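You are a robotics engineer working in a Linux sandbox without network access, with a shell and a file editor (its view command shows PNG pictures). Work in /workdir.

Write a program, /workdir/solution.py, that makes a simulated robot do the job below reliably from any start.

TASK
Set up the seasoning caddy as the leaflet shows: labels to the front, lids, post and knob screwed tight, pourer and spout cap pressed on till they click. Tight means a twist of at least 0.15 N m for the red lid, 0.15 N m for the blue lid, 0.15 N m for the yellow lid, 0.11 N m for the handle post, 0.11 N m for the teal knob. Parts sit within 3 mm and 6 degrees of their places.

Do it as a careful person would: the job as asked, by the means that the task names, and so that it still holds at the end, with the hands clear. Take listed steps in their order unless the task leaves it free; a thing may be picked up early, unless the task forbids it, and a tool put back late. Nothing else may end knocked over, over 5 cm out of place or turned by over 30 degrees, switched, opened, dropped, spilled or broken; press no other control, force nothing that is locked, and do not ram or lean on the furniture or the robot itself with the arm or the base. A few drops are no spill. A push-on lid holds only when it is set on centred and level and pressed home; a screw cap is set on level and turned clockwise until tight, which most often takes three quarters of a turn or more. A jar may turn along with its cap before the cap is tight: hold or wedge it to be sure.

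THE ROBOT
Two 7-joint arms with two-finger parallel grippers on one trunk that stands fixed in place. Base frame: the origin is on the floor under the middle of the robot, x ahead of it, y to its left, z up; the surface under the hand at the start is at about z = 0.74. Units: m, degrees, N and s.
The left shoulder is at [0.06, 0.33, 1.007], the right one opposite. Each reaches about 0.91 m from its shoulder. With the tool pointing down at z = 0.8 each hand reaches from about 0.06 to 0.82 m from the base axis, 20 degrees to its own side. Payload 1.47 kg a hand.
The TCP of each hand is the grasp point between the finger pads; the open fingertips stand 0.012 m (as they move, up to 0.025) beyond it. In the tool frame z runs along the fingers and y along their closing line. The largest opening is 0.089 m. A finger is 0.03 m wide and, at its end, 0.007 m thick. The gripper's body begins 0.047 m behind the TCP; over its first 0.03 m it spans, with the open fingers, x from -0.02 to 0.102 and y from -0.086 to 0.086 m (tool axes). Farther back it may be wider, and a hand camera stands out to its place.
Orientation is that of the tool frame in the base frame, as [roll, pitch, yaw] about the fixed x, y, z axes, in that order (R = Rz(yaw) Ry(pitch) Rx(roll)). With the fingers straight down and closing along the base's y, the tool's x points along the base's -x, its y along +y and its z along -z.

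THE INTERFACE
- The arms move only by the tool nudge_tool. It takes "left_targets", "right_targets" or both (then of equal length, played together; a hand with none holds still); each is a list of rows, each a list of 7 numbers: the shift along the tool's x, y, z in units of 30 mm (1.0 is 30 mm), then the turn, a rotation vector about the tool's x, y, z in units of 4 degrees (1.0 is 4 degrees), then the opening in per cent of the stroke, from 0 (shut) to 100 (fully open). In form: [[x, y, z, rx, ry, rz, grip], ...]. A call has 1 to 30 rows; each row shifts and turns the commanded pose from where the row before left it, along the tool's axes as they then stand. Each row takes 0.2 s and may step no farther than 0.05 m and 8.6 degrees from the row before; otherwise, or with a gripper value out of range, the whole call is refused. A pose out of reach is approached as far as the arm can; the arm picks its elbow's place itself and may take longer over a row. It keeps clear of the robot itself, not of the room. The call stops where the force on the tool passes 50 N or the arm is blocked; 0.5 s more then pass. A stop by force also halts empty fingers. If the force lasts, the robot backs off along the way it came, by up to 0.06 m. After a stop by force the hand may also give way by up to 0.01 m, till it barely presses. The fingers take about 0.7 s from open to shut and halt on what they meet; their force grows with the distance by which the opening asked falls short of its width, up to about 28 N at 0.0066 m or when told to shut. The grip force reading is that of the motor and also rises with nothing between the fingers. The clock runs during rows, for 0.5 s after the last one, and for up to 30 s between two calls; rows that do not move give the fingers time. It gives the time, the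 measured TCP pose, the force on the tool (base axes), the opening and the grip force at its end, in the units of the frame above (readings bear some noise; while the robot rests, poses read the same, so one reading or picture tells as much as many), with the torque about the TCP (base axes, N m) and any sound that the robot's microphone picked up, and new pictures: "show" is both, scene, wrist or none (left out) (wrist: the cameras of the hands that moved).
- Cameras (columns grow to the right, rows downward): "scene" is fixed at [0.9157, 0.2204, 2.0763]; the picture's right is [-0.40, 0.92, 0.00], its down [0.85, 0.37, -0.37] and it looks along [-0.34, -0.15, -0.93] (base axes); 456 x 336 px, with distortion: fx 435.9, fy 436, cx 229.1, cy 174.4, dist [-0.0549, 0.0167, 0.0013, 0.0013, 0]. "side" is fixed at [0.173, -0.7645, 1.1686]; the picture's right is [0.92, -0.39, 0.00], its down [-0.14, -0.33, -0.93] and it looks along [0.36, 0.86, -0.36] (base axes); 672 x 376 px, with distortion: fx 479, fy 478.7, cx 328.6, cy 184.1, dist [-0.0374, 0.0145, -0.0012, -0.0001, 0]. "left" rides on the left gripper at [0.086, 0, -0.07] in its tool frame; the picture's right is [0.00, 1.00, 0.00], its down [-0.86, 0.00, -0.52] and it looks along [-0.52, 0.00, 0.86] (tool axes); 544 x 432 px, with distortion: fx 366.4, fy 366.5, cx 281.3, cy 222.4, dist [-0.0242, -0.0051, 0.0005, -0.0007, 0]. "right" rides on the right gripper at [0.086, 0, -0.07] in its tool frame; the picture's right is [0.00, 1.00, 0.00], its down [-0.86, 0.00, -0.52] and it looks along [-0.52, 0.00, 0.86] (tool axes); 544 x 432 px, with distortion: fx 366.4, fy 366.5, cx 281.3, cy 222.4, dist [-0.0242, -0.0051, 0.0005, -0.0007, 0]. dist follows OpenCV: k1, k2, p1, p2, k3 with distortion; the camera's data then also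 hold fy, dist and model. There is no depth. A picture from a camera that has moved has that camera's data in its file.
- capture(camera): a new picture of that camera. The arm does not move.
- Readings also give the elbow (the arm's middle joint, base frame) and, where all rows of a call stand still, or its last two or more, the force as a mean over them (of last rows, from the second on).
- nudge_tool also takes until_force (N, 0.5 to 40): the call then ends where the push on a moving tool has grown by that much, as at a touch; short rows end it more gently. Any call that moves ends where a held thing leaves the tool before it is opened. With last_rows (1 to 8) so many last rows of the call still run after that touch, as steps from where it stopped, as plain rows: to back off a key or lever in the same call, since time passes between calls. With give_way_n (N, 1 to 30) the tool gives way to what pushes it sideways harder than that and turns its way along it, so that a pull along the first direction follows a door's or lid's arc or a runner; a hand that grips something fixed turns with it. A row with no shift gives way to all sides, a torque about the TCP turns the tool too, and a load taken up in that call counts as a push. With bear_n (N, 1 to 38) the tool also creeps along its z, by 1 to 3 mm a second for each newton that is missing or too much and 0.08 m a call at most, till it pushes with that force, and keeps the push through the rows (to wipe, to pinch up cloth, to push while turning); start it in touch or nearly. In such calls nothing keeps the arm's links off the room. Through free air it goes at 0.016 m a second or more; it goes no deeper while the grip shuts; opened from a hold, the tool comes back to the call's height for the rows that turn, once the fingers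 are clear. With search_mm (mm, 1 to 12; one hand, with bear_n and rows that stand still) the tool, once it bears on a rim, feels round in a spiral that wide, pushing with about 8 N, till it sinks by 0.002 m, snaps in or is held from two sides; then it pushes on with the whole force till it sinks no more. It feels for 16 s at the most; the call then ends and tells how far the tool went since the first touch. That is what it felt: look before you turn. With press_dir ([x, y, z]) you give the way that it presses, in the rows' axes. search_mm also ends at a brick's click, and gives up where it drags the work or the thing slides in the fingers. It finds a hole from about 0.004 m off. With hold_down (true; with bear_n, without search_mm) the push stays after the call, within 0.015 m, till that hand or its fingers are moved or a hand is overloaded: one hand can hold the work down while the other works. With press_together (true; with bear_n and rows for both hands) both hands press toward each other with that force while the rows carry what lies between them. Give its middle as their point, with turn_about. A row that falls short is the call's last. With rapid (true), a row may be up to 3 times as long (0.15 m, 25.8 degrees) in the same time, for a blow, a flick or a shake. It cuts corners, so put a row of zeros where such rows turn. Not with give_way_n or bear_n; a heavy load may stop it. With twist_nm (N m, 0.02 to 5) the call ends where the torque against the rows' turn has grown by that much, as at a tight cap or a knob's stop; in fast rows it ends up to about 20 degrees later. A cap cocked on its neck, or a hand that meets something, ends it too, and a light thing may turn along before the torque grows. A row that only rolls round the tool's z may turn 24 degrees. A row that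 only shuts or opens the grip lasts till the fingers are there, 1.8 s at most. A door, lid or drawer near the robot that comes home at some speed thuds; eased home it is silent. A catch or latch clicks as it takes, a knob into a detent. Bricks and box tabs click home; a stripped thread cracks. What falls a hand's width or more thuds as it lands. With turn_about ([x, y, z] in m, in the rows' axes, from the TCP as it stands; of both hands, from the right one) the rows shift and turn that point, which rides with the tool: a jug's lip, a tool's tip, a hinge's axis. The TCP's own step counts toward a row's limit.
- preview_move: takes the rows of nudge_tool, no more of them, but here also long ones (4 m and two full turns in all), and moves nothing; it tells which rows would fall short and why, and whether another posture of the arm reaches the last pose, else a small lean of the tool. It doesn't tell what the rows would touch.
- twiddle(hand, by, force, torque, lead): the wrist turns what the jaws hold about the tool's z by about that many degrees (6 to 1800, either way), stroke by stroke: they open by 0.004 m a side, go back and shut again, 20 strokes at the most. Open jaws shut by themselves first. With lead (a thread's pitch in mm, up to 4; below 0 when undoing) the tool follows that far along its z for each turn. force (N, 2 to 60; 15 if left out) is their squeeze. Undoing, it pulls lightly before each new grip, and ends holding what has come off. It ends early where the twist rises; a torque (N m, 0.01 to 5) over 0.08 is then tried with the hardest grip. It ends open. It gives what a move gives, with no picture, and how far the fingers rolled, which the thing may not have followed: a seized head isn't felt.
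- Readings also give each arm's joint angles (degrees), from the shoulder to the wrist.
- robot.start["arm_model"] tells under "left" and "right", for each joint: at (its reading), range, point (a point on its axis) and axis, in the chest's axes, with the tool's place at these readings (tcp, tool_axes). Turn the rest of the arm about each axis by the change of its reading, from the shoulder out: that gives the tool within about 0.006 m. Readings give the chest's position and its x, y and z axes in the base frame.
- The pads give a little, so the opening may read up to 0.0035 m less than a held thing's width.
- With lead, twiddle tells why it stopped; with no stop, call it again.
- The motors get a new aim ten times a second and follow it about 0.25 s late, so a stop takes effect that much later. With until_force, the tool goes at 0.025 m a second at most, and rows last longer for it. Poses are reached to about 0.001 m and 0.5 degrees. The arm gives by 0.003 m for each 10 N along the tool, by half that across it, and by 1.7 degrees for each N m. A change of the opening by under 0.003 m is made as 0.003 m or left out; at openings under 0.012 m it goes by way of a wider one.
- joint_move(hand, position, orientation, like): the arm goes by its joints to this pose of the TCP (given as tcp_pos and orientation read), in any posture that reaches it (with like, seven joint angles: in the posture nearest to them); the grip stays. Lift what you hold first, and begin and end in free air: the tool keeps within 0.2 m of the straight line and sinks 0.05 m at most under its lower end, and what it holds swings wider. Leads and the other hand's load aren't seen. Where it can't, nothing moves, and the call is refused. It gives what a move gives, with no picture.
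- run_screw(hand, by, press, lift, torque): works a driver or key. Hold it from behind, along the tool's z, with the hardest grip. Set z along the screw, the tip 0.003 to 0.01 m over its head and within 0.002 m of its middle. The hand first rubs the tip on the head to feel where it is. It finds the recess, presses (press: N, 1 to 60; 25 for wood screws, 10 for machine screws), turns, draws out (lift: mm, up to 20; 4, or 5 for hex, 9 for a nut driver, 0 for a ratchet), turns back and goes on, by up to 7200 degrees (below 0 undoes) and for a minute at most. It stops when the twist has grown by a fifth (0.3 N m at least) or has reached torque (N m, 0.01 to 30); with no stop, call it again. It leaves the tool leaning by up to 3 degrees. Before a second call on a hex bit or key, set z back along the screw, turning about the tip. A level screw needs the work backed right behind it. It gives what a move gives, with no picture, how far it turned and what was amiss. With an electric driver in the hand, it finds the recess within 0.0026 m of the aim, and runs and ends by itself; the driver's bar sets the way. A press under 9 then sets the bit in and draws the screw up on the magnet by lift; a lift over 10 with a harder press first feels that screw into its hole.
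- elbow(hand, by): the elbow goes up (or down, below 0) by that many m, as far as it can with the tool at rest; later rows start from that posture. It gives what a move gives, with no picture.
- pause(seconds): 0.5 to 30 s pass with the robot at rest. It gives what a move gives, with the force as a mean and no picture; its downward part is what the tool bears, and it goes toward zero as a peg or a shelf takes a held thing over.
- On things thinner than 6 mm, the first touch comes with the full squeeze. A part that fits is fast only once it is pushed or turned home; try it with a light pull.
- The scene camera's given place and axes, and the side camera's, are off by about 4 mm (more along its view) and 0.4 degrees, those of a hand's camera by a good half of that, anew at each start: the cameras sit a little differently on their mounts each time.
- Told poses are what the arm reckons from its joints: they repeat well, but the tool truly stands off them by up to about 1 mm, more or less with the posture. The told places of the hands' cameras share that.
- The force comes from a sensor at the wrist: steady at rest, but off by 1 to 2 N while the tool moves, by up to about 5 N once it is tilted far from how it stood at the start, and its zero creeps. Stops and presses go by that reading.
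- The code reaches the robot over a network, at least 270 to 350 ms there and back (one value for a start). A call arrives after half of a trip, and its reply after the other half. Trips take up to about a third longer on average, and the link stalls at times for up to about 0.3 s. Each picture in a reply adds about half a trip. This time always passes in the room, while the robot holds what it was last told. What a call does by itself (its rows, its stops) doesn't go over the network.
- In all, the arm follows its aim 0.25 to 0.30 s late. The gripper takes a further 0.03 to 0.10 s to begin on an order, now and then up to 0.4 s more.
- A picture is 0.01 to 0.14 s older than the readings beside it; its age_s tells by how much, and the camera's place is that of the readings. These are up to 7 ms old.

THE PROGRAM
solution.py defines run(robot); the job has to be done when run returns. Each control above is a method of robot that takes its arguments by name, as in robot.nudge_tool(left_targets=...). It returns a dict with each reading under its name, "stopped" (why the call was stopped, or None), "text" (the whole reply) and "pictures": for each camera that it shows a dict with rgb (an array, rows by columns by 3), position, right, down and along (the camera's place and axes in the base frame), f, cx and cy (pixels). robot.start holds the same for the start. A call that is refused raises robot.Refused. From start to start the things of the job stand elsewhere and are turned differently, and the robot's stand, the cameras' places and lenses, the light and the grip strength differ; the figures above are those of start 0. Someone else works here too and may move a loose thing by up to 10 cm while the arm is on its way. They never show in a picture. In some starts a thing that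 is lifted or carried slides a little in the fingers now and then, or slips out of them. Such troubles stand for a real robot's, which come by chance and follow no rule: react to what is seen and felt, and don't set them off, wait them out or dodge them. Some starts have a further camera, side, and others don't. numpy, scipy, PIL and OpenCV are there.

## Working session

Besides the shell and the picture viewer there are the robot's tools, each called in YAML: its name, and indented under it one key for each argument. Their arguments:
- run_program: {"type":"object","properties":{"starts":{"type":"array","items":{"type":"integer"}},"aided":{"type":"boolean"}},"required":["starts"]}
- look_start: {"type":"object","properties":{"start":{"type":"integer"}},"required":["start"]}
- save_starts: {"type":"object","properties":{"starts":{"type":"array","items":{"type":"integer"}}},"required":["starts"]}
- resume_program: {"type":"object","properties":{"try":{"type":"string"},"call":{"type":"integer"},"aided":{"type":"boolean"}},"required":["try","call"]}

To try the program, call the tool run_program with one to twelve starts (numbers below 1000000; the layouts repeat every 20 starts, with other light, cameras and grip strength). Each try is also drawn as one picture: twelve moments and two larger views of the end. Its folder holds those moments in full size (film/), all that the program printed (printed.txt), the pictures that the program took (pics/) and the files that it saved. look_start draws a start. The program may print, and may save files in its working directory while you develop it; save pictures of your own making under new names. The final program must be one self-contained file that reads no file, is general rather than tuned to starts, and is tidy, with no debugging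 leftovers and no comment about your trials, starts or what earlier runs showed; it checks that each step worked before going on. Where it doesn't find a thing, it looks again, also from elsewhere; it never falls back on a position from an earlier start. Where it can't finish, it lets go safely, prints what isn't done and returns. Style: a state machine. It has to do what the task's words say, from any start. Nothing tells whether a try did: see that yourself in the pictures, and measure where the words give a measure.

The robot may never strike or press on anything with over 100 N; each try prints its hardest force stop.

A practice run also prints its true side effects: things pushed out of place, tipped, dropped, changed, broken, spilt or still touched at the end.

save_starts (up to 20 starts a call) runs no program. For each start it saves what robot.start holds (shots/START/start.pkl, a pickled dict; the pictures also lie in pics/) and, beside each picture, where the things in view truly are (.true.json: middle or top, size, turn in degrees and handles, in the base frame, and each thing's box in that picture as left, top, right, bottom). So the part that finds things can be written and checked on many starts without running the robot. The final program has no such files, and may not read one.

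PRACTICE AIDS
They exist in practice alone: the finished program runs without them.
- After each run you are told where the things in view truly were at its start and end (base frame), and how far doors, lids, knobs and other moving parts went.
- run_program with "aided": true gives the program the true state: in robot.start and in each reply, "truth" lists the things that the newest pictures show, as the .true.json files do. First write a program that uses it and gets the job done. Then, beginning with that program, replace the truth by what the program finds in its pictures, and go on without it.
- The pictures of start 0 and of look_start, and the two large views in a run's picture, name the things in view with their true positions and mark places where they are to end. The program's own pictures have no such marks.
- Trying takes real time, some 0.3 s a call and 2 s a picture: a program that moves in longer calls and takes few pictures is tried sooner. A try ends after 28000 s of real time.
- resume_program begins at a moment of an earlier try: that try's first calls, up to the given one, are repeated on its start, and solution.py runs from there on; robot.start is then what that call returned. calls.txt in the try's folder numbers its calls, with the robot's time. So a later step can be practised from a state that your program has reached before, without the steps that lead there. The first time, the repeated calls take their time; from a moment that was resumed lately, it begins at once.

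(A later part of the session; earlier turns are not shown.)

```bash
cd /workdir; cat dev/p9_job.py
```

```text
class Job:
    """A state machine. Each state is a method that does one thing, checks it and gives the next state."""

    MOST_TRIES, MOST_TROUBLES = 10, 25
    TOUR_SHIFTS = ((0.1, 0.06), (-0.06, -0.07), (0.12, -0.1), (0, 0))

    def __init__(self, robot):
        self.body, self.scene = Body(robot), Scene()
        self.planner = Planner(self.body, self.scene)
        self.pilot = Pilot(self.body, self.planner)
        self.todo = leaflet()
        self.tours = self.troubles = 0
        # The part in work, the hand that works on it, and that hand's stance and opening for the next touch.
        self.part = self.hand = self.stance = self.opening = None
        # Where the part is to be set down if that isn't on its base, and where it was taken from.
        self.spot = self.origin = None
        # Its edges as they showed between the fingers, and the degrees by which it has been turned on its thread.
        self.edges, self.turned = None, 0.0
        # How often it has failed to go in since it was taken, and how far it has moved in the fingers.
        self.misses, self.slid = 0, 0.0

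    def run(self):
        state = self.survey
        while state:
            try:
                state = state()
            except (Trouble, ArithmeticError, LookupError, TypeError, ValueError, cv2.error) as trouble:
                print(f"Trouble in '{state.__name__}': {trouble}")
                self.troubles += 1
                ends = {self.give_up: self.finish, self.finish: None}
                state = ends.get(state, self.recover if self.troubles < self.MOST_TROUBLES else self.give_up)

    @property
    def step(self):
        return next(step for step in self.todo if step.kind == self.part.kind)

    @property
    def base(self):
        return self.scene.of(self.step.base)[0]

    @property
    def hold(self):
        """The part's pose in the frame of the tool that holds it, or None."""
        load = self.pilot.loads.get(self.hand)
        return load and load[1]

    def goal(self):
        side = label_sides(self.part)[0] if self.part.kind in POCKETS else 0
        return self.base.pose @ self.step.place @ standing([0, 0, 0], -90 * side)

    def survey(self):
        """Tours the table with both cameras and finds the things on it."""
        views = []
        for hand in HANDS:
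            self.pilot.park(hand)
        for hand in HANDS[::-1]:
            self.body.set_opening(hand, WIDE)
            views += self.body.cameras[hand].calibrate([self.body.look(hand)] + self.pilot.tour(hand))
        self.scene.measure_table(views)
        self.scene.find(views)
        self.scene.verify(views)
        self.scene.fill(0.28)
        self.scene.carve(views)
        self.tours = 1
        return self.choose

    def choose(self):
        """Picks the next part in the leaflet's order; within one number, the one nearest to its place."""
        if not self.todo:
            return self.finish
        steps = [step for step in self.todo if step.number == self.todo[0].number]
        if self.scene.lost or {"caddy", *(step.kind for step in steps)} & set(self.scene.missing()):
            return self.search
        if self.part in self.scene.things and (self.hold is not None or self.part.base):
            self.step.tries += 1
        else:
            def effort(step, thing):
                place = self.scene.of(step.base)[0].pose @ step.place
                return step.tries + np.linalg.norm(thing.middle - place[:3, 3])

            step, self.part = min(((step, thing) for step in steps for thing in self.scene.of(step.kind)
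                                   if thing.base is None), key=lambda pair: effort(*pair))
            self.todo.sort(key=lambda other: other is not step)
            step.tries += 1
        if self.step.tries > self.MOST_TRIES:
            return self.give_up
        if self.hold is not None:
            return self.carry
        if self.part.base:
            return self.come_over if self.step.pitch or self.step.pressed else self.check
        return self.inspect

    def search(self):
        """Looks round the place where a thing was lost, or else over the whole table from new places."""
        if self.scene.lost:
            thing = self.scene.lost[0]
            views = self.pilot.overlook(thing.middle)
            self.scene.lost.remove(thing)
            if thing.kind == "caddy":
                self.scene.follow_caddy(thing, views)
            self.scene.verify(views, self.part if self.hold is not None else None)
            self.scene.find(views, thing.middle[:2] - 0.17, thing.middle[:2] + 0.17, toppled=True)
        elif self.tours > 2 * len(self.TOUR_SHIFTS):
            return self.give_up
        else:
            shift = self.TOUR_SHIFTS[self.tours % len(self.TOUR_SHIFTS) - 1]
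            views = [view for hand in HANDS for view in self.pilot.tour(hand, shift)]
            self.tours += 1
            self.scene.verify(views)
            self.scene.find(views, toppled=True)
        self.scene.carve(views)
        return self.choose

    def inspect(self):
        """Looks closely at what tells how the part rests and how it is turned."""
        part = self.part
        if not part.inspected:
            part.inspected = part.kind == "spoon" and not part.lies and self.look_at_bowl() or self.look_all_round()
            if not part.inspected:
                self.scene.lose(part)
        for side in label_sides(part) if part.kind in POCKETS and part.inspected else ():
            if len(label_sides(part)) > 1 and side in label_sides(part):
                self.look_for_label(side)
        return self.choose if self.scene.lost else self.plan

    def look_from(self, point, ways):
        """A list with a close view of a point on the part, from one of these directions."""
        views = self.pilot.peek(point, [point + far * unit(way) for way in ways for far in (0.15, 0.2)])
        self.scene.verify(views, self.part)
        return views

    def look_all_round(self):
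        """Finds how the part rests by looks from above and aslant, and tells whether it is there at all."""
        part = self.part
        above = self.look_from(outward(part.pose, part.shape.wire[:, 2].max() * UP) if not part.lies else part.middle,
                               [UP]) or self.look_from(part.middle, UP + 0.4 * heading(np.arange(0, 360, 60)))
        if above and self.scene.reorient(part, above) < UNSURE:
            return False
        sides = [part.pose[:3, 2], -part.pose[:3, 2]] if part.lies else heading(np.arange(0, 360, 60))
        views = above + self.look_from(part.middle, [UP + side for side in sides])
        if views and self.scene.reorient(part, views) < UNSURE:
            return False
        if views and part.kind in BORES and is_end_for_end(part, views[-1 if part.lies else 0]):
            part.pose = part.flipped()
            self.scene.refit(part, views)
        return part.kind != "spoon" or part.lies or self.look_at_bowl()

    def look_for_label(self, side):
        frame = side_of(self.part, side)
        ways = [unit([aside, -out, 1]) for out in (0.65, 0.95) for aside in (0, 0.45, -0.45)]
        eyes = [eye for eye in outward(frame, 0.26 * np.array(ways))
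                if not self.scene.hides(eye, frame[:3, 3] - 0.018 * UP, 0.012, self.part)]
        views = self.pilot.peek(frame[:3, 3], eyes)
        self.scene.verify(views)
        if self.part.base:
            read_label(self.part, views, self.scene.without(self.part))

    def look_at_bowl(self):
        """Takes the spoon's pose from a look from straight above, and tells whether that worked."""
        for view in self.look_from(outward(self.part.pose, 0.1 * UP), [UP]):
            T, support = sight_bowl(self.part, view)
            if support > 0.5:
                self.part.pose = T
                return True
        return False

    def plan(self):
        """Finds a way to take the part to its place, if need be by way of a free spot on the table."""
        part, step = self.part, self.step
        task = part, self.goal(), step.sunk, bool(step.pitch)
        unread = part.kind in POCKETS and len(label_sides(part)) > 1
        direct = None if unread else self.planner.transfer(*task)
        transfer = direct or self.planner.relay(*task)
        if not transfer:
            views = self.pilot.overlook(part.middle)
            self.scene.verify(views)
            self.scene.carve(views)
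            raise Trouble(f"no way to take the {part.kind} to its place")
        self.hand, self.opening, self.stance = transfer.hand, transfer.opening, transfer.pick
        self.spot = None if direct else transfer.goal
        return self.approach

    def come_over(self):
        """Finds a stance on the axis of a part that sits on its base, to screw it or to press it on."""
        part, options = self.part, []
        for hand in HANDS:
            if self.step.pressed:
                top = pose((part.shape.high[2] + fingertips(0)) * UP, pointing_down(0))
                tools = [part.pose @ standing([0, 0, 0], yaw) @ top for yaw in turns_of(part.kind)]
                found = [(WIDE / 2, stance) for stance in self.planner.stances(
                    hand, tools, 0, self.scene.without(part, part.base), (0.035, 0.02))]
            else:
                found = self.planner.picks(hand, part, grasps(part.kind)[0][1], turns_of(part.kind))
            options += [(stance.cost + self.body.is_home(hand), hand, opening, stance) for opening, stance in found]
        if not options:
            raise Trouble(f"no hand gets over the {part.kind}")
        _, self.hand, self.opening, self.stance = min(options, key=lambda option: option[0])
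        return self.approach

    def approach(self):
        """Comes down to hover over the part, looking on the way, and lines the hand up with it."""
        body, hand, part = self.body, self.hand, self.part
        kind, grasp = part.kind, np.linalg.solve(part.pose, self.stance.tool)
        down = self.pilot.set_out(hand, self.stance.q, self.opening)
        if not down:
            raise Trouble(f"no clear way to the {kind}")
        for corners in ([], down):
            body.glide(hand, corners)
            view = body.look(hand)
            self.scene.verify([view])
            if self.scene.lost or part.kind != kind:
                return self.recover
        if self.scene.refit(part, [view]) < UNSURE and not part.base:
            self.scene.lose(part)
            return self.recover
        self.stance = self.stance._replace(tool=part.pose @ grasp)
        body.glide(hand, [raised(self.stance.tool, self.stance.rise)])
        if part.base and self.step.pressed:
            return self.press
        if body.lower(hand, self.stance.rise, self.stance.rise - 0.004) and (
                body.tool(hand) - self.stance.tool)[2, 3] > 0.002:
            raise Trouble(f"the fingers met something on their way down to the {kind}")
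        return self.screw if part.base else self.grasp

    def is_gripped(self):
        return -0.005 < self.body.opening(self.hand) - width_of(self.part.kind) < 0.003

    def grasp(self):
        """Shuts the fingers on the part and lifts it."""
        body, hand, part = self.body, self.hand, self.part
        body.set_opening(hand, 0)
        if not self.is_gripped():
            body.set_opening(hand, self.opening)
            part.inspected = False
            raise Trouble(f"the fingers don't have the {part.kind} by its width")
        view = body.look(hand)
        hold = np.linalg.solve(view.tool, part.pose)
        hold[1, 3] -= outward(hold, GRIPS[part.kind][1] / 1000 * UP)[1]
        self.edges = imprint(part.shape, view.tool @ hold, view, self.scene.without(part))
        self.pilot.loads[hand] = part, hold
        self.origin, self.misses, self.slid = part.pose, 0, 0.0
        body.glide(hand, [raised(view.tool, self.stance.rise)], 0.01)
        self.measure_hold(body.look(hand))
        return self.carry

    def measure_hold(self, view):
        """Sees how the part sits in the fingers. Gives how far it has moved in them since the last look."""
        part, others = self.part, self.scene.without(self.part)
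        if not self.is_gripped():
            raise Trouble(f"the {part.kind} has left the fingers")
        part.pose = before = view.tool @ self.hold
        if self.edges:
            part.pose = sight_slide(part, self.edges, view, others)
        if part.kind == "spoon":
            part.pose = sight_swing(part, view, others)
        if part.kind in POCKETS:
            read_label(part, [view], others)
        self.pilot.loads[self.hand] = part, np.linalg.solve(view.tool, part.pose)
        moved = np.linalg.norm(outward(part.pose, part.shape.wire) - outward(before, part.shape.wire), axis=1).max()
        self.slid += moved
        return moved

    def carry(self):
        """Takes the part to hover over its place or, if it can't go there as it is held, over the table."""
        retake = self.misses >= 2 and self.part.kind != "spoon"
        first = [] if retake and self.spot is None else [self.spot]
        spots = self.planner.rests(self.part, yaw_of(self.goal()))
        for spot in itertools.chain(first, spots, [self.origin, raised(self.origin, 0.008)]):
            goal, sunk = (self.goal(), self.step.sunk) if spot is None else (spot, 0.0)
            for stance in self.planner.places(self.hand, self.part, self.hold, goal, sunk)[:3]:
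                if self.pilot.travel(self.hand, stance.q):
                    self.stance, self.spot = stance, spot
                    return self.seat if spot is None else self.set_down
        raise Trouble(f"no way on with the {self.part.kind}")

    def set_down(self):
        """Lowers the part till it stands on the table, and lets go."""
        body, hand, part = self.body, self.hand, self.part
        if self.measure_hold(body.look(hand)) > 0.003:
            return self.choose
        body.lower(hand, self.stance.rise + 0.006, self.stance.rise - 0.006)
        part.pose = pose([*(body.tool(hand) @ self.hold)[:2, 3], self.spot[2, 3]], self.spot[:3, :3])
        part.inspected = not self.misses and part.kind != "spoon"
        self.let_go()
        self.scene.verify([body.look(hand)], None if part.inspected else part)
        return self.choose

    def let_go(self):
        self.body.set_opening(self.hand, width_of(self.part.kind) + PLAY)
        self.pilot.loads[self.hand] = None
        top = outward(self.part.pose, self.part.shape.wire)[:, 2].max()
        tips = outward(self.body.tool(self.hand), gripper(self.body.opening(self.hand)).wire)[:, 2].min()
        self.pilot.rise(self.hand, top - tips + 0.03)

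    def seat(self):
        """Lines the part up with its base by one picture of both, and sets it in."""
        body, hand, part, step, base = self.body, self.hand, self.part, self.step, self.base
        place = np.linalg.solve(base.pose, self.stance.tool @ self.hold)
        view = body.look(hand)
        slid = self.measure_hold(view)
        self.scene.verify([view], part)
        if self.scene.lost:
            return self.recover
        if slid > 0.003:
            return self.choose
        if base.base:
            self.scene.refit(self.scene.top_of(base), [view], 0.004)
        aside = pose(0.002 * (self.misses > 1) * heading(120.0 * self.misses))
        body.glide(hand, [aside @ raised(base.pose @ place @ np.linalg.inv(self.hold), self.stance.rise)])
        body.heard = ""
        body.lower(hand, self.height_left() + 0.003, self.height_left() - step.depth - 0.003, 5)
        body.ease_in(hand, self.height_left())
        return self.feel_in if self.is_on_rim() else self.settle

    def height_left(self):
        """How far the held part is above where it comes to rest on its base."""
        return (self.body.tool(self.hand) @ self.hold - self.goal())[2, 3] - self.step.rest

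    def is_on_rim(self):
        """Whether the hand is too high for the part to be in its seat, even if it has slid in the fingers."""
        limit = max(0.0035, 0.45 * self.step.depth)
        if self.height_left() > limit:
            self.measure_hold(self.body.look(self.hand))
        return self.height_left() > limit

    def feel_in(self):
        """Feels for the seat with a part that is on its rim. The spoon would only swing, so it is lifted anew."""
        if self.part.kind != "spoon":
            self.body.feel_round(self.hand)
            self.body.ease_in(self.hand, self.height_left())
        if self.is_on_rim():
            self.misses += 1
            raise Trouble(f"the {self.part.kind} doesn't go into the {self.base.kind}")
        return self.settle

    def settle(self):
        """Leaves the part in its seat, unless it is to be screwed and the fingers have it right for that."""
        part, step = self.part, self.step
        part.base, part.pose, self.turned = self.base, raised(self.goal(), step.rest), 0.0
        if step.pitch and self.hold[2, 2] < -0.999 and abs(self.hold[0, 3]) < 0.002 and self.slid < 0.003:
            self.pilot.loads[self.hand] = None
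            return self.screw
        self.let_go()
        if step.pressed and "snap" in self.body.heard:
            return self.tick_off
        return self.come_over if step.pitch or step.pressed else self.check

    def screw(self):
        """Turns the part clockwise till it stops. One that stops at once sits askew on its thread."""
        for _ in range(4):
            stopped, turned = self.body.twiddle(self.hand, 1080, self.step.pitch)
            self.turned += turned
            if stopped:
                return self.tighten if self.turned > 200 else self.unscrew
        self.part.base, self.part.pose = None, raised(self.goal(), self.step.rest)
        raise Trouble(f"the {self.part.kind} turns without getting tight")

    def tighten(self):
        """Twists on in small steps, reading the torque at rest, till it is well above what is asked."""
        body, hand, wanted = self.body, self.hand, self.step.torque
        tool = body.tool(hand)
        if self.planner.glides(hand, body.joints(hand), [tool @ standing([0, 0, 0], 30)]) is None:
            body.glide(hand, [tool @ standing([0, 0, 0], -35)])
        idle, torque, turned = body.twist(hand), 0.0, 0.0
        body.set_opening(hand, 0)
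        while torque < wanted and turned < 30:
            degrees = np.clip((wanted - torque) / 0.25, 0.4, 1.3)
            body.nudge(hand, np.radians([[0, 0, 0, 0, 0, degrees], [0] * 6, [0] * 6]))
            torque, turned = max(torque, body.twist(hand) - idle), turned + degrees
        self.part.pose = self.goal()
        self.let_go()
        if torque < 0.65 * wanted:
            raise Trouble(f"the {self.part.kind} took only {torque:.2f} N m")
        return self.tick_off

    def press(self):
        """Presses on the part's top with the shut fingertips, harder and harder, till it clicks."""
        body, hand = self.body, self.hand
        body.set_opening(hand, 0)
        body.heard = ""
        if not body.lower(hand, self.stance.rise + 0.006, self.stance.rise - 0.006):
            raise Trouble(f"the fingertips don't meet the {self.part.kind}")
        for force in (15, 22, 30, 38):
            if "snap" not in body.heard:
                body.hold_still(hand, 8, bear_n=force, give_way_n=2)
        if "snap" not in body.heard:
            body.follow(hand, between(body.tool(hand), raised(body.tool(hand), -0.016), 0.001), until_force=40)
        self.pilot.rise(hand, 0.045)
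        body.set_opening(hand, WIDE / 2)
        if "snap" not in body.heard and self.step.tries < 3:
            raise Trouble(f"the {self.part.kind} didn't click")
        return self.tick_off if "snap" in body.heard else self.check

    def is_in_place(self, views):
        part = self.part
        if self.base.kind == "caddy":
            self.scene.refit(self.base, views, 0.003)
        part.pose = self.goal()
        return bool(views) and self.scene.refit(part, views, 0.003) > SURE

    def check(self):
        """Looks whether the part sits in its place, and turned as it should be."""
        part, base, right = self.part, self.base, True
        eyes = part.middle + 0.2 * unit(UP + 0.5 * heading(np.arange(0, 360, 60)))
        if not (self.look_at_bowl() if part.kind == "spoon" else self.is_in_place([self.body.look(self.hand)])
                or self.is_in_place(self.pilot.peek(part.middle, eyes))):
            part.base = None
            self.scene.lose(part)
            raise Trouble(f"the {part.kind} isn't on the {base.kind}")
        if part.kind in POCKETS:
            side = label_sides(part)[0]
            if part.bars[side] < 0.15:
                self.look_for_label(side)
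            right = label_sides(part)[0] == side
        if part.kind == "spoon":
            off = np.linalg.solve(self.goal(), part.pose)
            right = abs(yaw_of(off)) < 4 and np.linalg.norm(off[:3, 3]) < 0.005
        if right:
            return self.tick_off
        print(f"The {part.kind} sits the wrong way, so it is taken out again.")
        part.base = None
        return self.choose

    def tick_off(self):
        print(f"Done: {self.step.name}.")
        self.part.pose = self.part.pose if self.part.kind in POCKETS else self.goal()
        self.todo.remove(self.step)
        self.part = None
        return self.choose

    def unscrew(self):
        """Frees a part that has jammed on its thread, to set it on anew."""
        self.body.twiddle(self.hand, -self.turned - 120, self.step.pitch)
        self.part.base, self.part.pose, self.spot = None, raised(self.goal(), self.step.rest), None
        self.step.tries += 1
        return self.grasp if self.step.tries <= self.MOST_TRIES else self.recover

    def recover(self):
        """Notes a part that has left the fingers, and takes the hand up out of the way."""
        if self.tours == 0:
            return self.survey
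        if self.hold is not None:
            self.body.hold_still(self.hand, 4)
            self.part.pose = self.body.tool(self.hand) @ self.hold
            if not self.is_gripped():
                self.pilot.loads[self.hand] = None
                self.scene.lose(self.part)
        for hand in HANDS:
            if not self.body.is_home(hand):
                if not self.pilot.loads[hand] and self.body.grips[hand] == 0 and self.body.opening(hand) > 0.005:
                    self.body.set_opening(hand, self.body.opening(hand) + PLAY)
                self.pilot.rise(hand, np.clip(TABLE + 0.22 - self.body.tool(hand)[2, 3], 0.02, 0.08))
        return self.choose

    def give_up(self):
        """Sets down what is held on a free spot, or else straight below the hand."""
        self.spot = self.origin
        with contextlib.suppress(Trouble):
            for _ in range(3):
                if self.hold is not None and self.carry() == self.set_down:
                    self.set_down()
        if self.hold is not None:
            self.body.lower(self.hand, self.body.tool(self.hand)[2, 3] - TABLE)
            self.let_go()
        return self.finish

    def finish(self):
        """Takes both hands out of the way, and reports."""
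        for hand in HANDS:
            try:
                self.pilot.park(hand)
            except Trouble as trouble:
                print(f"The {hand} hand stays where it is: {trouble}")
        print("Not done: " + ", ".join(step.name for step in self.todo) + "." if self.todo else "The caddy is set up.")


def run(robot):
    Job(robot).run()
```

```bash
cd /workdir; cat dev/p5_scene.py dev/p8_steps.py
```

```text
# The scores above which a thing counts as seen beyond doubt and as seen, and below which it counts as gone.
CLEAR, SURE, UNSURE = 0.55, 0.28, 0.2
# The gap between the table's edge and the wall, and the height of the block in which the spoon stands.
SKIRTING, SPOON_BLOCK = 0.011, 0.03


def sight(kind, T, views, others, free):
    """Fits a kind to the pictures near a pose. Gives the pose, and how well they bear it out, from 0 to 1."""
    shape = SHAPES[kind]
    T, support = fit(lambda at: outlines(shape, at, views, others), T, free)
    for view in views if kind == "sifter" else ():
        eye, ring = inward(T, view.eye), outward(T, SIFTER_HOLES)
        if np.linalg.norm(eye) < 0.25 and unit(eye)[2] > 0.6:
            centred, found = find_holes(T, view)
            if found < view.shows(ring, shape, T, others).sum() / 2 - 0.5:
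                return T, 0.0
            if found > 2.2:
                T, support = centred, 1.0
    return T, math.sqrt(support * agreement(shape, T, views, others)[0])


def find_holes(T, view):
    """Centres a sifter on the dark holes that a view shows in its top. Gives its pose and about how many they are."""
    cell, steps = 0.0004, np.arange(-50, 51)
    points = outward(T, np.stack(np.broadcast_arrays(cell * steps[:, None], cell * steps, SIFTER_HOLES[0, 2]), -1))
    shade = np.log(sample(view.image, view.project(points)).mean(axis=-1) + 8)
    spots = cv2.blur(np.minimum(cv2.morphologyEx(shade, cv2.MORPH_BLACKHAT, np.ones((15, 15))), 1), (5, 5))
    rings = np.rint(SIFTER_HOLES @ turn(UP, np.arange(0.0, 45.0, 3.0)) / cell).astype(int)
    counts = np.max([sum(spots[32 + i:69 + i, 32 + j:69 + j] for i, j, _ in ring) for ring in rings], axis=0)
    best = np.unravel_index(counts.argmax(), counts.shape)
    return T @ pose([*(np.array(best) - 18) * cell, 0]), counts.max()


def table_round(thing, views, others):
    """The share of the ground round a thing that looks like the table."""
    outline = outward(thing.pose, thing.shape.wire[::7]) * [1, 1, 0] + TABLE * UP
    away = unit((outline - thing.middle) * [1, 1, 0])
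    return colour_map("table", np.vstack([outline + 0.015 * away, outline + 0.04 * away]), views, others).mean()


def sightings(kind, leans, views, others, low, high, count):
    """The things of a kind that the pictures may show between two corners, each with a score."""
    turns = {**dict.fromkeys(POCKETS, (0, 30, 60)), "spoon": (0, 180)}.get(kind, (0,))
    for lean in leans:
        free = on_table(0.007, 3 if kind == "caddy" else 17 * (kind in PERIODS or lean % 180 > 0))
        for likely, T in likely_places(kind, resting(kind, lean), views, others, low, high, count):
            T, score = max((sight(kind, T @ standing([0, 0, 0], yaw), views, others, free)
                            for yaw in (turns if lean == 0 else (0,))), key=lambda found: found[1])
            thing = Thing(kind, T)
            score *= min(1, table_round(thing, views, others) / 0.3)
            if kind in CONTENTS and lean == 0:
                read_mouth(thing, views, others)
                score *= 1.1 * math.exp(-contents_misfit(thing, kind) / 30)
            yield (likely * score ** 2) ** (1 / 3), thing


def read_mouth(shaker, views, others):
    """Notes what tint shows in a shaker's mouth."""
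    points = outward(shaker.pose, 0.008 * heading(np.arange(0.0, 360.0, 30.0)) + 0.0858 * UP)
    for view in views:
        weight = view.shows(points, shaker.shape, shaker.pose, others) * unit(view.eye - points)[:, 2] ** 4
        shaker.mouth += np.r_[weight @ sample(view.tint, view.project(points)), weight.sum()]


def contents_misfit(shaker, kind):
    """How far a shaker is from being of this kind, by what shows in its mouth and by its label's colour."""
    label = shaker.label_hue @ unit(COLOURS[POCKETS[kind][1]][:2])
    return np.sum(((shaker.mouth[:3] / shaker.mouth[3] - CONTENTS[kind]) / [0.03, 0.03, 0.1]) ** 2) - 100 * label


def name_shakers(shakers, kinds):
    """Gives these shakers those of the kinds that suit them best, taken together."""
    names = min(itertools.permutations(kinds, len(shakers)), key=lambda order: sum(
        map(contents_misfit, shakers, order)))
    for shaker, kind in zip(shakers, names):
        shaker.kind, shaker.shape = kind, SHAPES[kind]


def side_of(bottle, number):
    """The middle of where a label would be on one of a bottle's sides, with y into the bottle."""
    return bottle.pose @ standing([0, 0, 0], 90 * number) @ pose([0, -0.0229, 0.043])


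def read_label(bottle, views, others):
    """Notes on which of a bottle's sides the two coloured bars of its label show, and in what hue."""
    across, up = np.meshgrid(np.linspace(-0.011, 0.011, 6), np.linspace(-0.016, 0.016, 17))
    shades = np.array([[*unit(COLOURS[colour][:2]), -0.4] for _, colour in POCKETS.values()]).T
    for number, view in itertools.product(range(4), views):
        side = side_of(bottle, number)
        points = outward(side, np.stack([across, 0 * up, up], -1))
        facing = -unit(inward(side, view.eye))[1]
        if facing > 0.2 and view.shows(points.reshape(-1, 3), bottle.shape, bottle.pose, others).mean() > 0.95:
            tint = sample(view.tint, view.project(points)).mean(axis=1)
            rows = tint @ shades
            bars = np.max(np.minimum(rows[:5].max(axis=0), rows[-5:].max(axis=0)) - rows[5:-5].min(axis=0))
            if bars > max(0.15, bottle.bars.max()):
                bottle.label_hue = max(tint[:, :2], key=np.linalg.norm)
            bottle.bars[number] = max(bottle.bars[number], bars)
            bottle.sights[number] = max(bottle.sights[number], facing)


def label_sides(bottle):
    """The numbers of the sides that may still bear the label, the likeliest first."""
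    sides = sorted(range(4), key=lambda side: 0.1 * bottle.sights[side] - bottle.bars[side])
    if bottle.bars[sides[0]] > 0.08 + 2 * bottle.bars[sides[1:]].max():
        return sides[:1]
    return [side for side in sides if bottle.sights[side] < 0.4 or bottle.bars[side] > 0.08] or sides


def sight_bowl(spoon, view):
    """Fits the D that a standing spoon's bowl shows from straight above. Gives its pose and the fit's support."""
    arc, middle = heading(np.linspace(12.0, 168.0, 15)), [0, -0.0057, 0.1]
    chord = np.linspace(-0.012, 0.012, 16)[:, None] * [1, 0, 0] + middle, np.tile([1.0, 0, 0], (16, 1))
    dome = arc * [0.0136, 0.0118, 0] + middle, unit(np.cross(UP, arc) * [13.6, 11.8, 0])
    T, support = max((fit(lambda at: [Outline(view, at, *chord), Outline(view, at, *dome)],
                          spoon.pose @ standing([0, 0, 0], yaw), on_table(0.006, 17)) for yaw in range(0, 360, 30)),
                     key=lambda found: found[1])
    return fit(lambda at: [Outline(view, at, *chord)], T, on_table(0.0004, 8))[0], support


def sight_slide(thing, edges, view, others):
    """A held thing's pose, by where its imprinted edges show now. It has moved only if that is clearly so."""
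    def outline_at(T):
        seen = view.shows(outward(T, edges[0]), thing.shape, T, others, 0.003)
        if not seen.any():
            return []
        outline = Outline(view, T, edges[0][seen], edges[1][seen])
        outline.length *= np.minimum(0.2 + 1.5 * np.abs(unit(outline.push)[:, 2]), 1)
        return [outline]

    axis = view.tool[:3, 1]
    slides = np.array([[*UP, 0, 0, 0], [*np.cross(axis, UP), 0, 0, 0],
                       [*np.cross(axis, (thing.pose - view.tool)[:3, 3]), *axis]])
    best, support = thing.pose, fit(outline_at, thing.pose, slides * np.array([[0.0003], [0.0003], [0.002]]))[1]
    for drops, free in (((-0.01, 0.003, 0.016, 0.029), (0.008, 0.0005, 0.005)), ((0.0,), (0.016, 0.008, 0.2))):
        T, better = max((fit(outline_at, raised(thing.pose, -drop), slides * np.array(free)[:, None])
                         for drop in drops), key=lambda found: found[1])
        if better > max(0.38, 1.2 * support + 0.05):
            best, support = T, better
    return best


def sight_swing(spoon, view, others):
    """The pose of a spoon that is held by its bowl, about which it can swing, by where its teal handle ends."""
    T = spoon.pose
    toward = unit(inward(T, view.eye) * [1, 1, 0])
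    heights, across = np.arange(0.05, -0.03, -0.0005)[:, None, None], np.linspace(-0.018, 0.018, 73)[:, None]
    points = outward(T, 0.0042 * toward + heights * UP + across * np.cross(UP, toward))
    teal = sample(view.tint, view.project(points))[..., 0] < -0.18
    end = np.argmax(teal.sum(axis=1) < 4)
    if end < 40 or not view.shows(points[end - 10:end + 5, 36], spoon.shape, T, others, 0.005).all():
        return T
    shaft = points[end - 30:end - 10][teal[end - 30:end - 10]].mean(axis=0)
    ray = unit(shaft + points[end, 0] - points[end - 20, 0] - view.eye)
    bowl, tip = outward(T, 0.1 * UP), outward(T, 0.0042 * toward)
    along = ray @ (bowl - view.eye)
    depth = along + math.sqrt(max(along ** 2 + np.sum((tip - bowl) ** 2) - np.sum((view.eye - bowl) ** 2), 0))
    swing = Rotation.align_vectors([view.eye + depth * ray - bowl], [tip - bowl])[0].as_matrix()
    return pose(bowl, swing) @ pose(-bowl) @ T


def is_end_for_end(thing, view):
    """Whether a thing's bore, which is darker than the rim round it, shows at the other end than was thought."""
    sees_top = inward(thing.pose, view.eye)[2] > 0
    ends = (thing.shape.high[2] * sees_top + np.linspace(-0.004, 0.004, 9))[:, None, None] * UP
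    inside, outside, darkness = BORES[thing.kind]
    rings = (outward(thing.pose, radius * heading(np.arange(0.0, 360.0, 15.0)) + ends) for radius in (inside, outside))
    bore, rim = (sample(view.image, view.project(ring)).mean(axis=-1) + 2 for ring in rings)
    return np.any(np.median(bore, axis=1) < darkness * np.percentile(rim, 25, axis=1)) == sees_top


def first_step(places, tint, size, otherwise):
    """The first of these places, one for each row of a map, at which the tint changes all along the row."""
    change = ndimage.uniform_filter1d(tint[3:] - tint[:-3], 15, axis=1)
    steps = np.median(np.linalg.norm(change, axis=2), axis=1)
    first = np.argmax(steps > size)
    return places[first + steps[first:first + 5].argmax():][1:3].mean() if steps[first] > size else otherwise


class Scene:
    """What is known of the table: its front edge, the wall, the job's things and the relief of all else."""

    CELL = 0.01
    AXES = np.arange(0.1, 0.95, CELL), np.arange(-0.65, 0.75, CELL), TABLE + np.arange(CELL / 2, 0.28, CELL)
    VOXELS = np.stack(np.meshgrid(*AXES, indexing="ij"), -1)

    def __init__(self):
        """Until it has been seen, the wall is taken to be near, and the table full of things as tall as the post."""
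        self.front, self.wall = self.AXES[0][0], 0.485
        self.things, self.decoys, self.lost, self.doubts = [], [], [], []
        self.fill(0.16)

    def fill(self, height):
        self.relief = np.full(self.VOXELS.shape[:2], round(height / self.CELL))
        self.carve([])

    def of(self, kind):
        return [thing for thing in self.things if thing.kind == kind]

    def without(self, *things):
        return [thing for thing in self.things + self.decoys if thing not in things]

    def top_of(self, thing):
        """The uppermost of the things that are mounted on a thing's axis."""
        return next((self.top_of(rider) for rider in self.things if rider.base is thing and thing.base), thing)

    def hides(self, eye, point, margin, *but):
        """Whether one of the things, but for these, comes within a margin of the line from an eye to a point."""
        return any(prism.hides(inward(thing.pose, eye), inward(thing.pose, point[None]), margin)[0]
                   for thing in self.without(*but) for prism in thing.shape.solids)

    def missing(self):
        wanted = collections.Counter(list(SHAPES) + ["sifter"] * (len(CONTENTS) - 1))
        return list((wanted - collections.Counter(thing.kind for thing in self.things)).elements())

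    def move(self, thing, T):
        """Gives a thing a new pose, and takes along what is mounted on it."""
        for rider in self.things:
            if rider.base is thing:
                self.move(rider, T @ np.linalg.solve(thing.pose, rider.pose))
        thing.pose = T

    def lose(self, thing):
        """Notes that a thing isn't where it was. What fails to be it twice in one place is something else."""
        self.lost.append(thing)
        if thing.kind != "caddy":
            self.things.remove(thing)
            known = any(other.kind == thing.kind and other.overlaps(thing) for other in self.doubts)
            (self.decoys if known else self.doubts).append(thing)

    def refit(self, thing, views, shift=0.006):
        """Corrects the place of a thing and of all on its axis, if the views bear it out. Gives their score."""
        degrees = 2 if thing.kind == "caddy" else 12 * (thing.kind in POCKETS or thing.lies)
        T, score = sight(thing.kind, thing.pose, views, self.without(thing), on_table(shift, degrees))
        if score < CLEAR and thing.base is None:
            far, far_score = sight(thing.kind, thing.pose, views, self.without(thing), on_table(0.016, 1.5 * degrees))
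            T, score = (far, far_score) if far_score > score + 0.1 else (T, score)
        lowest = thing
        while lowest.base and lowest.base.base:
            lowest = lowest.base
        if score > SURE:
            self.move(lowest, T @ np.linalg.solve(thing.pose, lowest.pose))
        return score

    def reorient(self, thing, views):
        """Finds the way in which a thing rests, by trying every way against close views. Gives their score."""
        kind, spot, others = thing.kind, thing.middle * [1, 1, 0], self.without(thing)
        guesses = [standing(spot, yaw) @ resting(kind, lean) for lean in leans_of(kind)
                   for yaw in range(0, 360 if lean % 180 else PERIODS.get(kind, 1), 30)]
        if thing.shape.radius > 0.04:
            guesses += [seen.pose for _, seen in sightings(
                kind, leans_of(kind), views, others, spot[:2] - 0.08, spot[:2] + 0.08, 2)]
        found = [sight(kind, T, views, others, on_table(0.01, 17 * (kind in PERIODS or abs(T[2, 2]) < 0.5)))
                 for T in guesses]
        T, score = max(found, key=lambda sighting: sighting[1])
        if score > UNSURE:
            thing.pose = T
            thing.bars[:] = thing.sights[:] = 0
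        return score

    def verify(self, views, held=None):
        """Brings the loose things that these views show up to date, and loses those that aren't there."""
        loose = [thing for thing in self.things if thing.base is None and thing is not held]
        for thing in loose:
            shown = agreement(thing.shape, thing.pose, views, self.without(thing))[1]
            score = self.refit(thing, views) if shown > 0.12 else SURE
            if score < UNSURE and shown > 0.2:
                self.lose(thing)
            elif score > SURE and thing.kind in POCKETS:
                read_label(thing, views, self.without(thing))
                read_mouth(thing, views, self.without(thing))
        shakers = [thing for thing in loose if thing.kind in CONTENTS and thing in self.things]
        name_shakers(shakers, [thing.kind for thing in shakers])

    def measure_table(self, views):
        """Finds the table's front edge, and its left one, along which the wall stands."""
        xs, ys = np.arange(0.15, 0.75, 0.002), np.arange(-0.3, 0.7, 0.002)
        points = np.stack(np.broadcast_arrays(xs[:, None], ys, TABLE), -1)
        total, count = 0.0, 1e-6
        for view in views:
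            at, seen = view.plainly_shows(points, [])
            total, count = total + seen[..., None] * view.tint[at], count + seen[..., None]
        top = total / count
        self.front = first_step(xs[xs < 0.45][::-1], top[xs < 0.45][::-1, ys < 0.4], 0.22, self.front)
        left = top[xs > self.front][:, ys > 0.38].swapaxes(0, 1)
        self.wall = first_step(ys[ys > 0.38], left, 0.09, self.wall - SKIRTING) + SKIRTING

    def carve(self, views):
        """Lowers the relief to where these views see the table, or one of the job's things, through it."""
        for view in views:
            standing_there = np.arange(self.VOXELS.shape[2]) < self.relief[..., None]
            points = self.VOXELS[standing_there]
            at, inside = view.pixels(points)
            patches = ndimage.label(cv2.medianBlur(view.likeness("table"), 5) > 0.4)[0]
            table = (patches[at] > 0) & (np.bincount(patches.ravel())[patches[at]] > 0.03 * patches.size)
            depth = view.depths(self.things)[at]
            standing_there[standing_there] = ~(inside & np.where(
                np.isfinite(depth), np.linalg.norm(points - view.eye, axis=1) < depth, table))
            self.relief = np.cumprod(standing_there, axis=2).sum(axis=2)
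        for thing in self.things:
            apart = thing.shape.distance(inward(thing.pose, self.VOXELS[:, :, 0]))
            self.relief[apart < 0.01] = 0
            if thing.kind == "spoon":
                self.relief[apart < 0.05] = np.minimum(self.relief[apart < 0.05], round(SPOON_BLOCK / self.CELL))
        height = self.relief * np.outer(self.AXES[0] > self.front + 0.01, self.AXES[1] < self.wall - 2 * SKIRTING)
        # Small patches are shadows. What else stands out is either low or leans back, as the leaflet does.
        patches = ndimage.label(height, np.ones((3, 3)))[0]
        height[np.bincount(patches.ravel())[patches] < 14] = 0
        for i in range(1, len(height)):
            height[i] = np.minimum(height[i], np.maximum(height[i - 1] + 2, 7))
        empty = np.arange(self.VOXELS.shape[2] + 10) >= height[..., None]
        self.room = (ndimage.distance_transform_edt(empty) - 0.5) * self.CELL

    def relief_gap(self, points):
        cells = (points - self.VOXELS[0, 0, 0]) / self.CELL
        return ndimage.map_coordinates(self.room, np.moveaxis(cells, -1, 0), order=1, mode="nearest")

    def gap(self, shape, T, others, within, walled=True):
        """The distance from a placed shape to the relief, these things and the wall, or `within` if larger."""
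        points = outward(T, shape.wire)
        gap = min(within, self.relief_gap(points).min(), self.wall - points[:, 1].max() if walled else within)
        for thing in others:
            gap = shape.gap(T, thing.shape, thing.pose, gap)
        return gap

    def find(self, views, low=(-1, -1), high=(1, 1), toppled=False):
        """Looks for the missing things between two corners of the table."""
        low, high = np.maximum(low, [self.front - 0.01, -0.5]), np.minimum(high, [0.8, self.wall - 0.02])
        missing, found = self.missing(), []
        shakers = [kind for kind in CONTENTS if kind in missing]
        for needed in (0.4, 0.36, 0.2):
            sought = ["caddy"] if "caddy" in missing and needed == 0.4 else missing
            spare = [kind for kind in shakers if kind in missing]
            pool = [sighting for kind in sorted(set(sought)) for sighting in sightings(
                kind, leans_of(kind)[:None if toppled else 1 + (kind == "cap")], views, self.without(), low, high,
                sought.count(kind) + 2)]
            for score, thing in sorted(pool, key=lambda sighting: -sighting[0]):
                wanted = thing.kind if thing.kind in missing or thing.kind not in spare else next(
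                    (kind for kind in spare if kind in missing), None)
                if score > needed and wanted in missing and not any(map(thing.overlaps, self.without())):
                    missing.remove(wanted)
                    thing.inspected &= not toppled and score > SURE
                    found.append(thing)
                    self.things.append(thing)
        name_shakers([thing for thing in found if thing.kind in CONTENTS], shakers)

    def follow_caddy(self, caddy, views):
        """Looks for a caddy that has been moved, with all that is on it."""
        others = [thing for thing in self.without(caddy) if thing.base is None]
        near = sightings("caddy", (0,), views, others, caddy.middle[:2] - 0.13, caddy.middle[:2] + 0.13, 3)
        score, seen = max(near, key=lambda sighting: sighting[0], default=(0, None))
        if score > UNSURE:
            self.move(caddy, seen.pose)


class Step:
    """One part's place in the leaflet, under that number. Lengths are given in mm.

    `place` is where it ends on its base; it sinks `sunk` into that, and comes to `rest` that far above its
    place before it is screwed (at that `pitch`, to that `torque` in N m) or pressed on."""

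    def __init__(self, number, kind, base, place, sunk, rest=0.0, pitch=None, torque=None, pressed=False):
        self.number, self.kind, self.base = number, kind, base
        self.pitch, self.torque, self.pressed = pitch, torque, pressed
        self.place, self.sunk, self.rest = pose(np.array(place) / 1000), sunk / 1000, rest / 1000
        self.depth = self.sunk - self.rest
        self.name = f"{kind} on the {base}"
        self.tries = 0


def leaflet():
    return [*(Step(2, kind, "caddy", (x, 0, 10), 20) for kind, (x, _) in POCKETS.items()),
            *(Step(3, "sifter", shaker, (0, 0, 78), 8, 2.7) for shaker in CONTENTS),
            *(Step(4, POCKETS[shaker][1] + " lid", shaker, (0, 0, 75), 20, 4.5, 4.0, 0.36) for shaker in CONTENTS),
            Step(5, "pourer", "cruet", (0, 0, 100), 12, 1, pressed=True),
            Step(6, "cap", "pourer", (0, 0, 24), 14, 2, pressed=True),
            Step(7, "post", "caddy", (0, 20, 30), 14, 6, 1.25, 0.3),
            Step(8, "knob", "post", (0, 0, 130), 12, 9, 1.25, 0.3),
            Step(9, "spoon", "caddy", (0, -34, 30), 28)]
```

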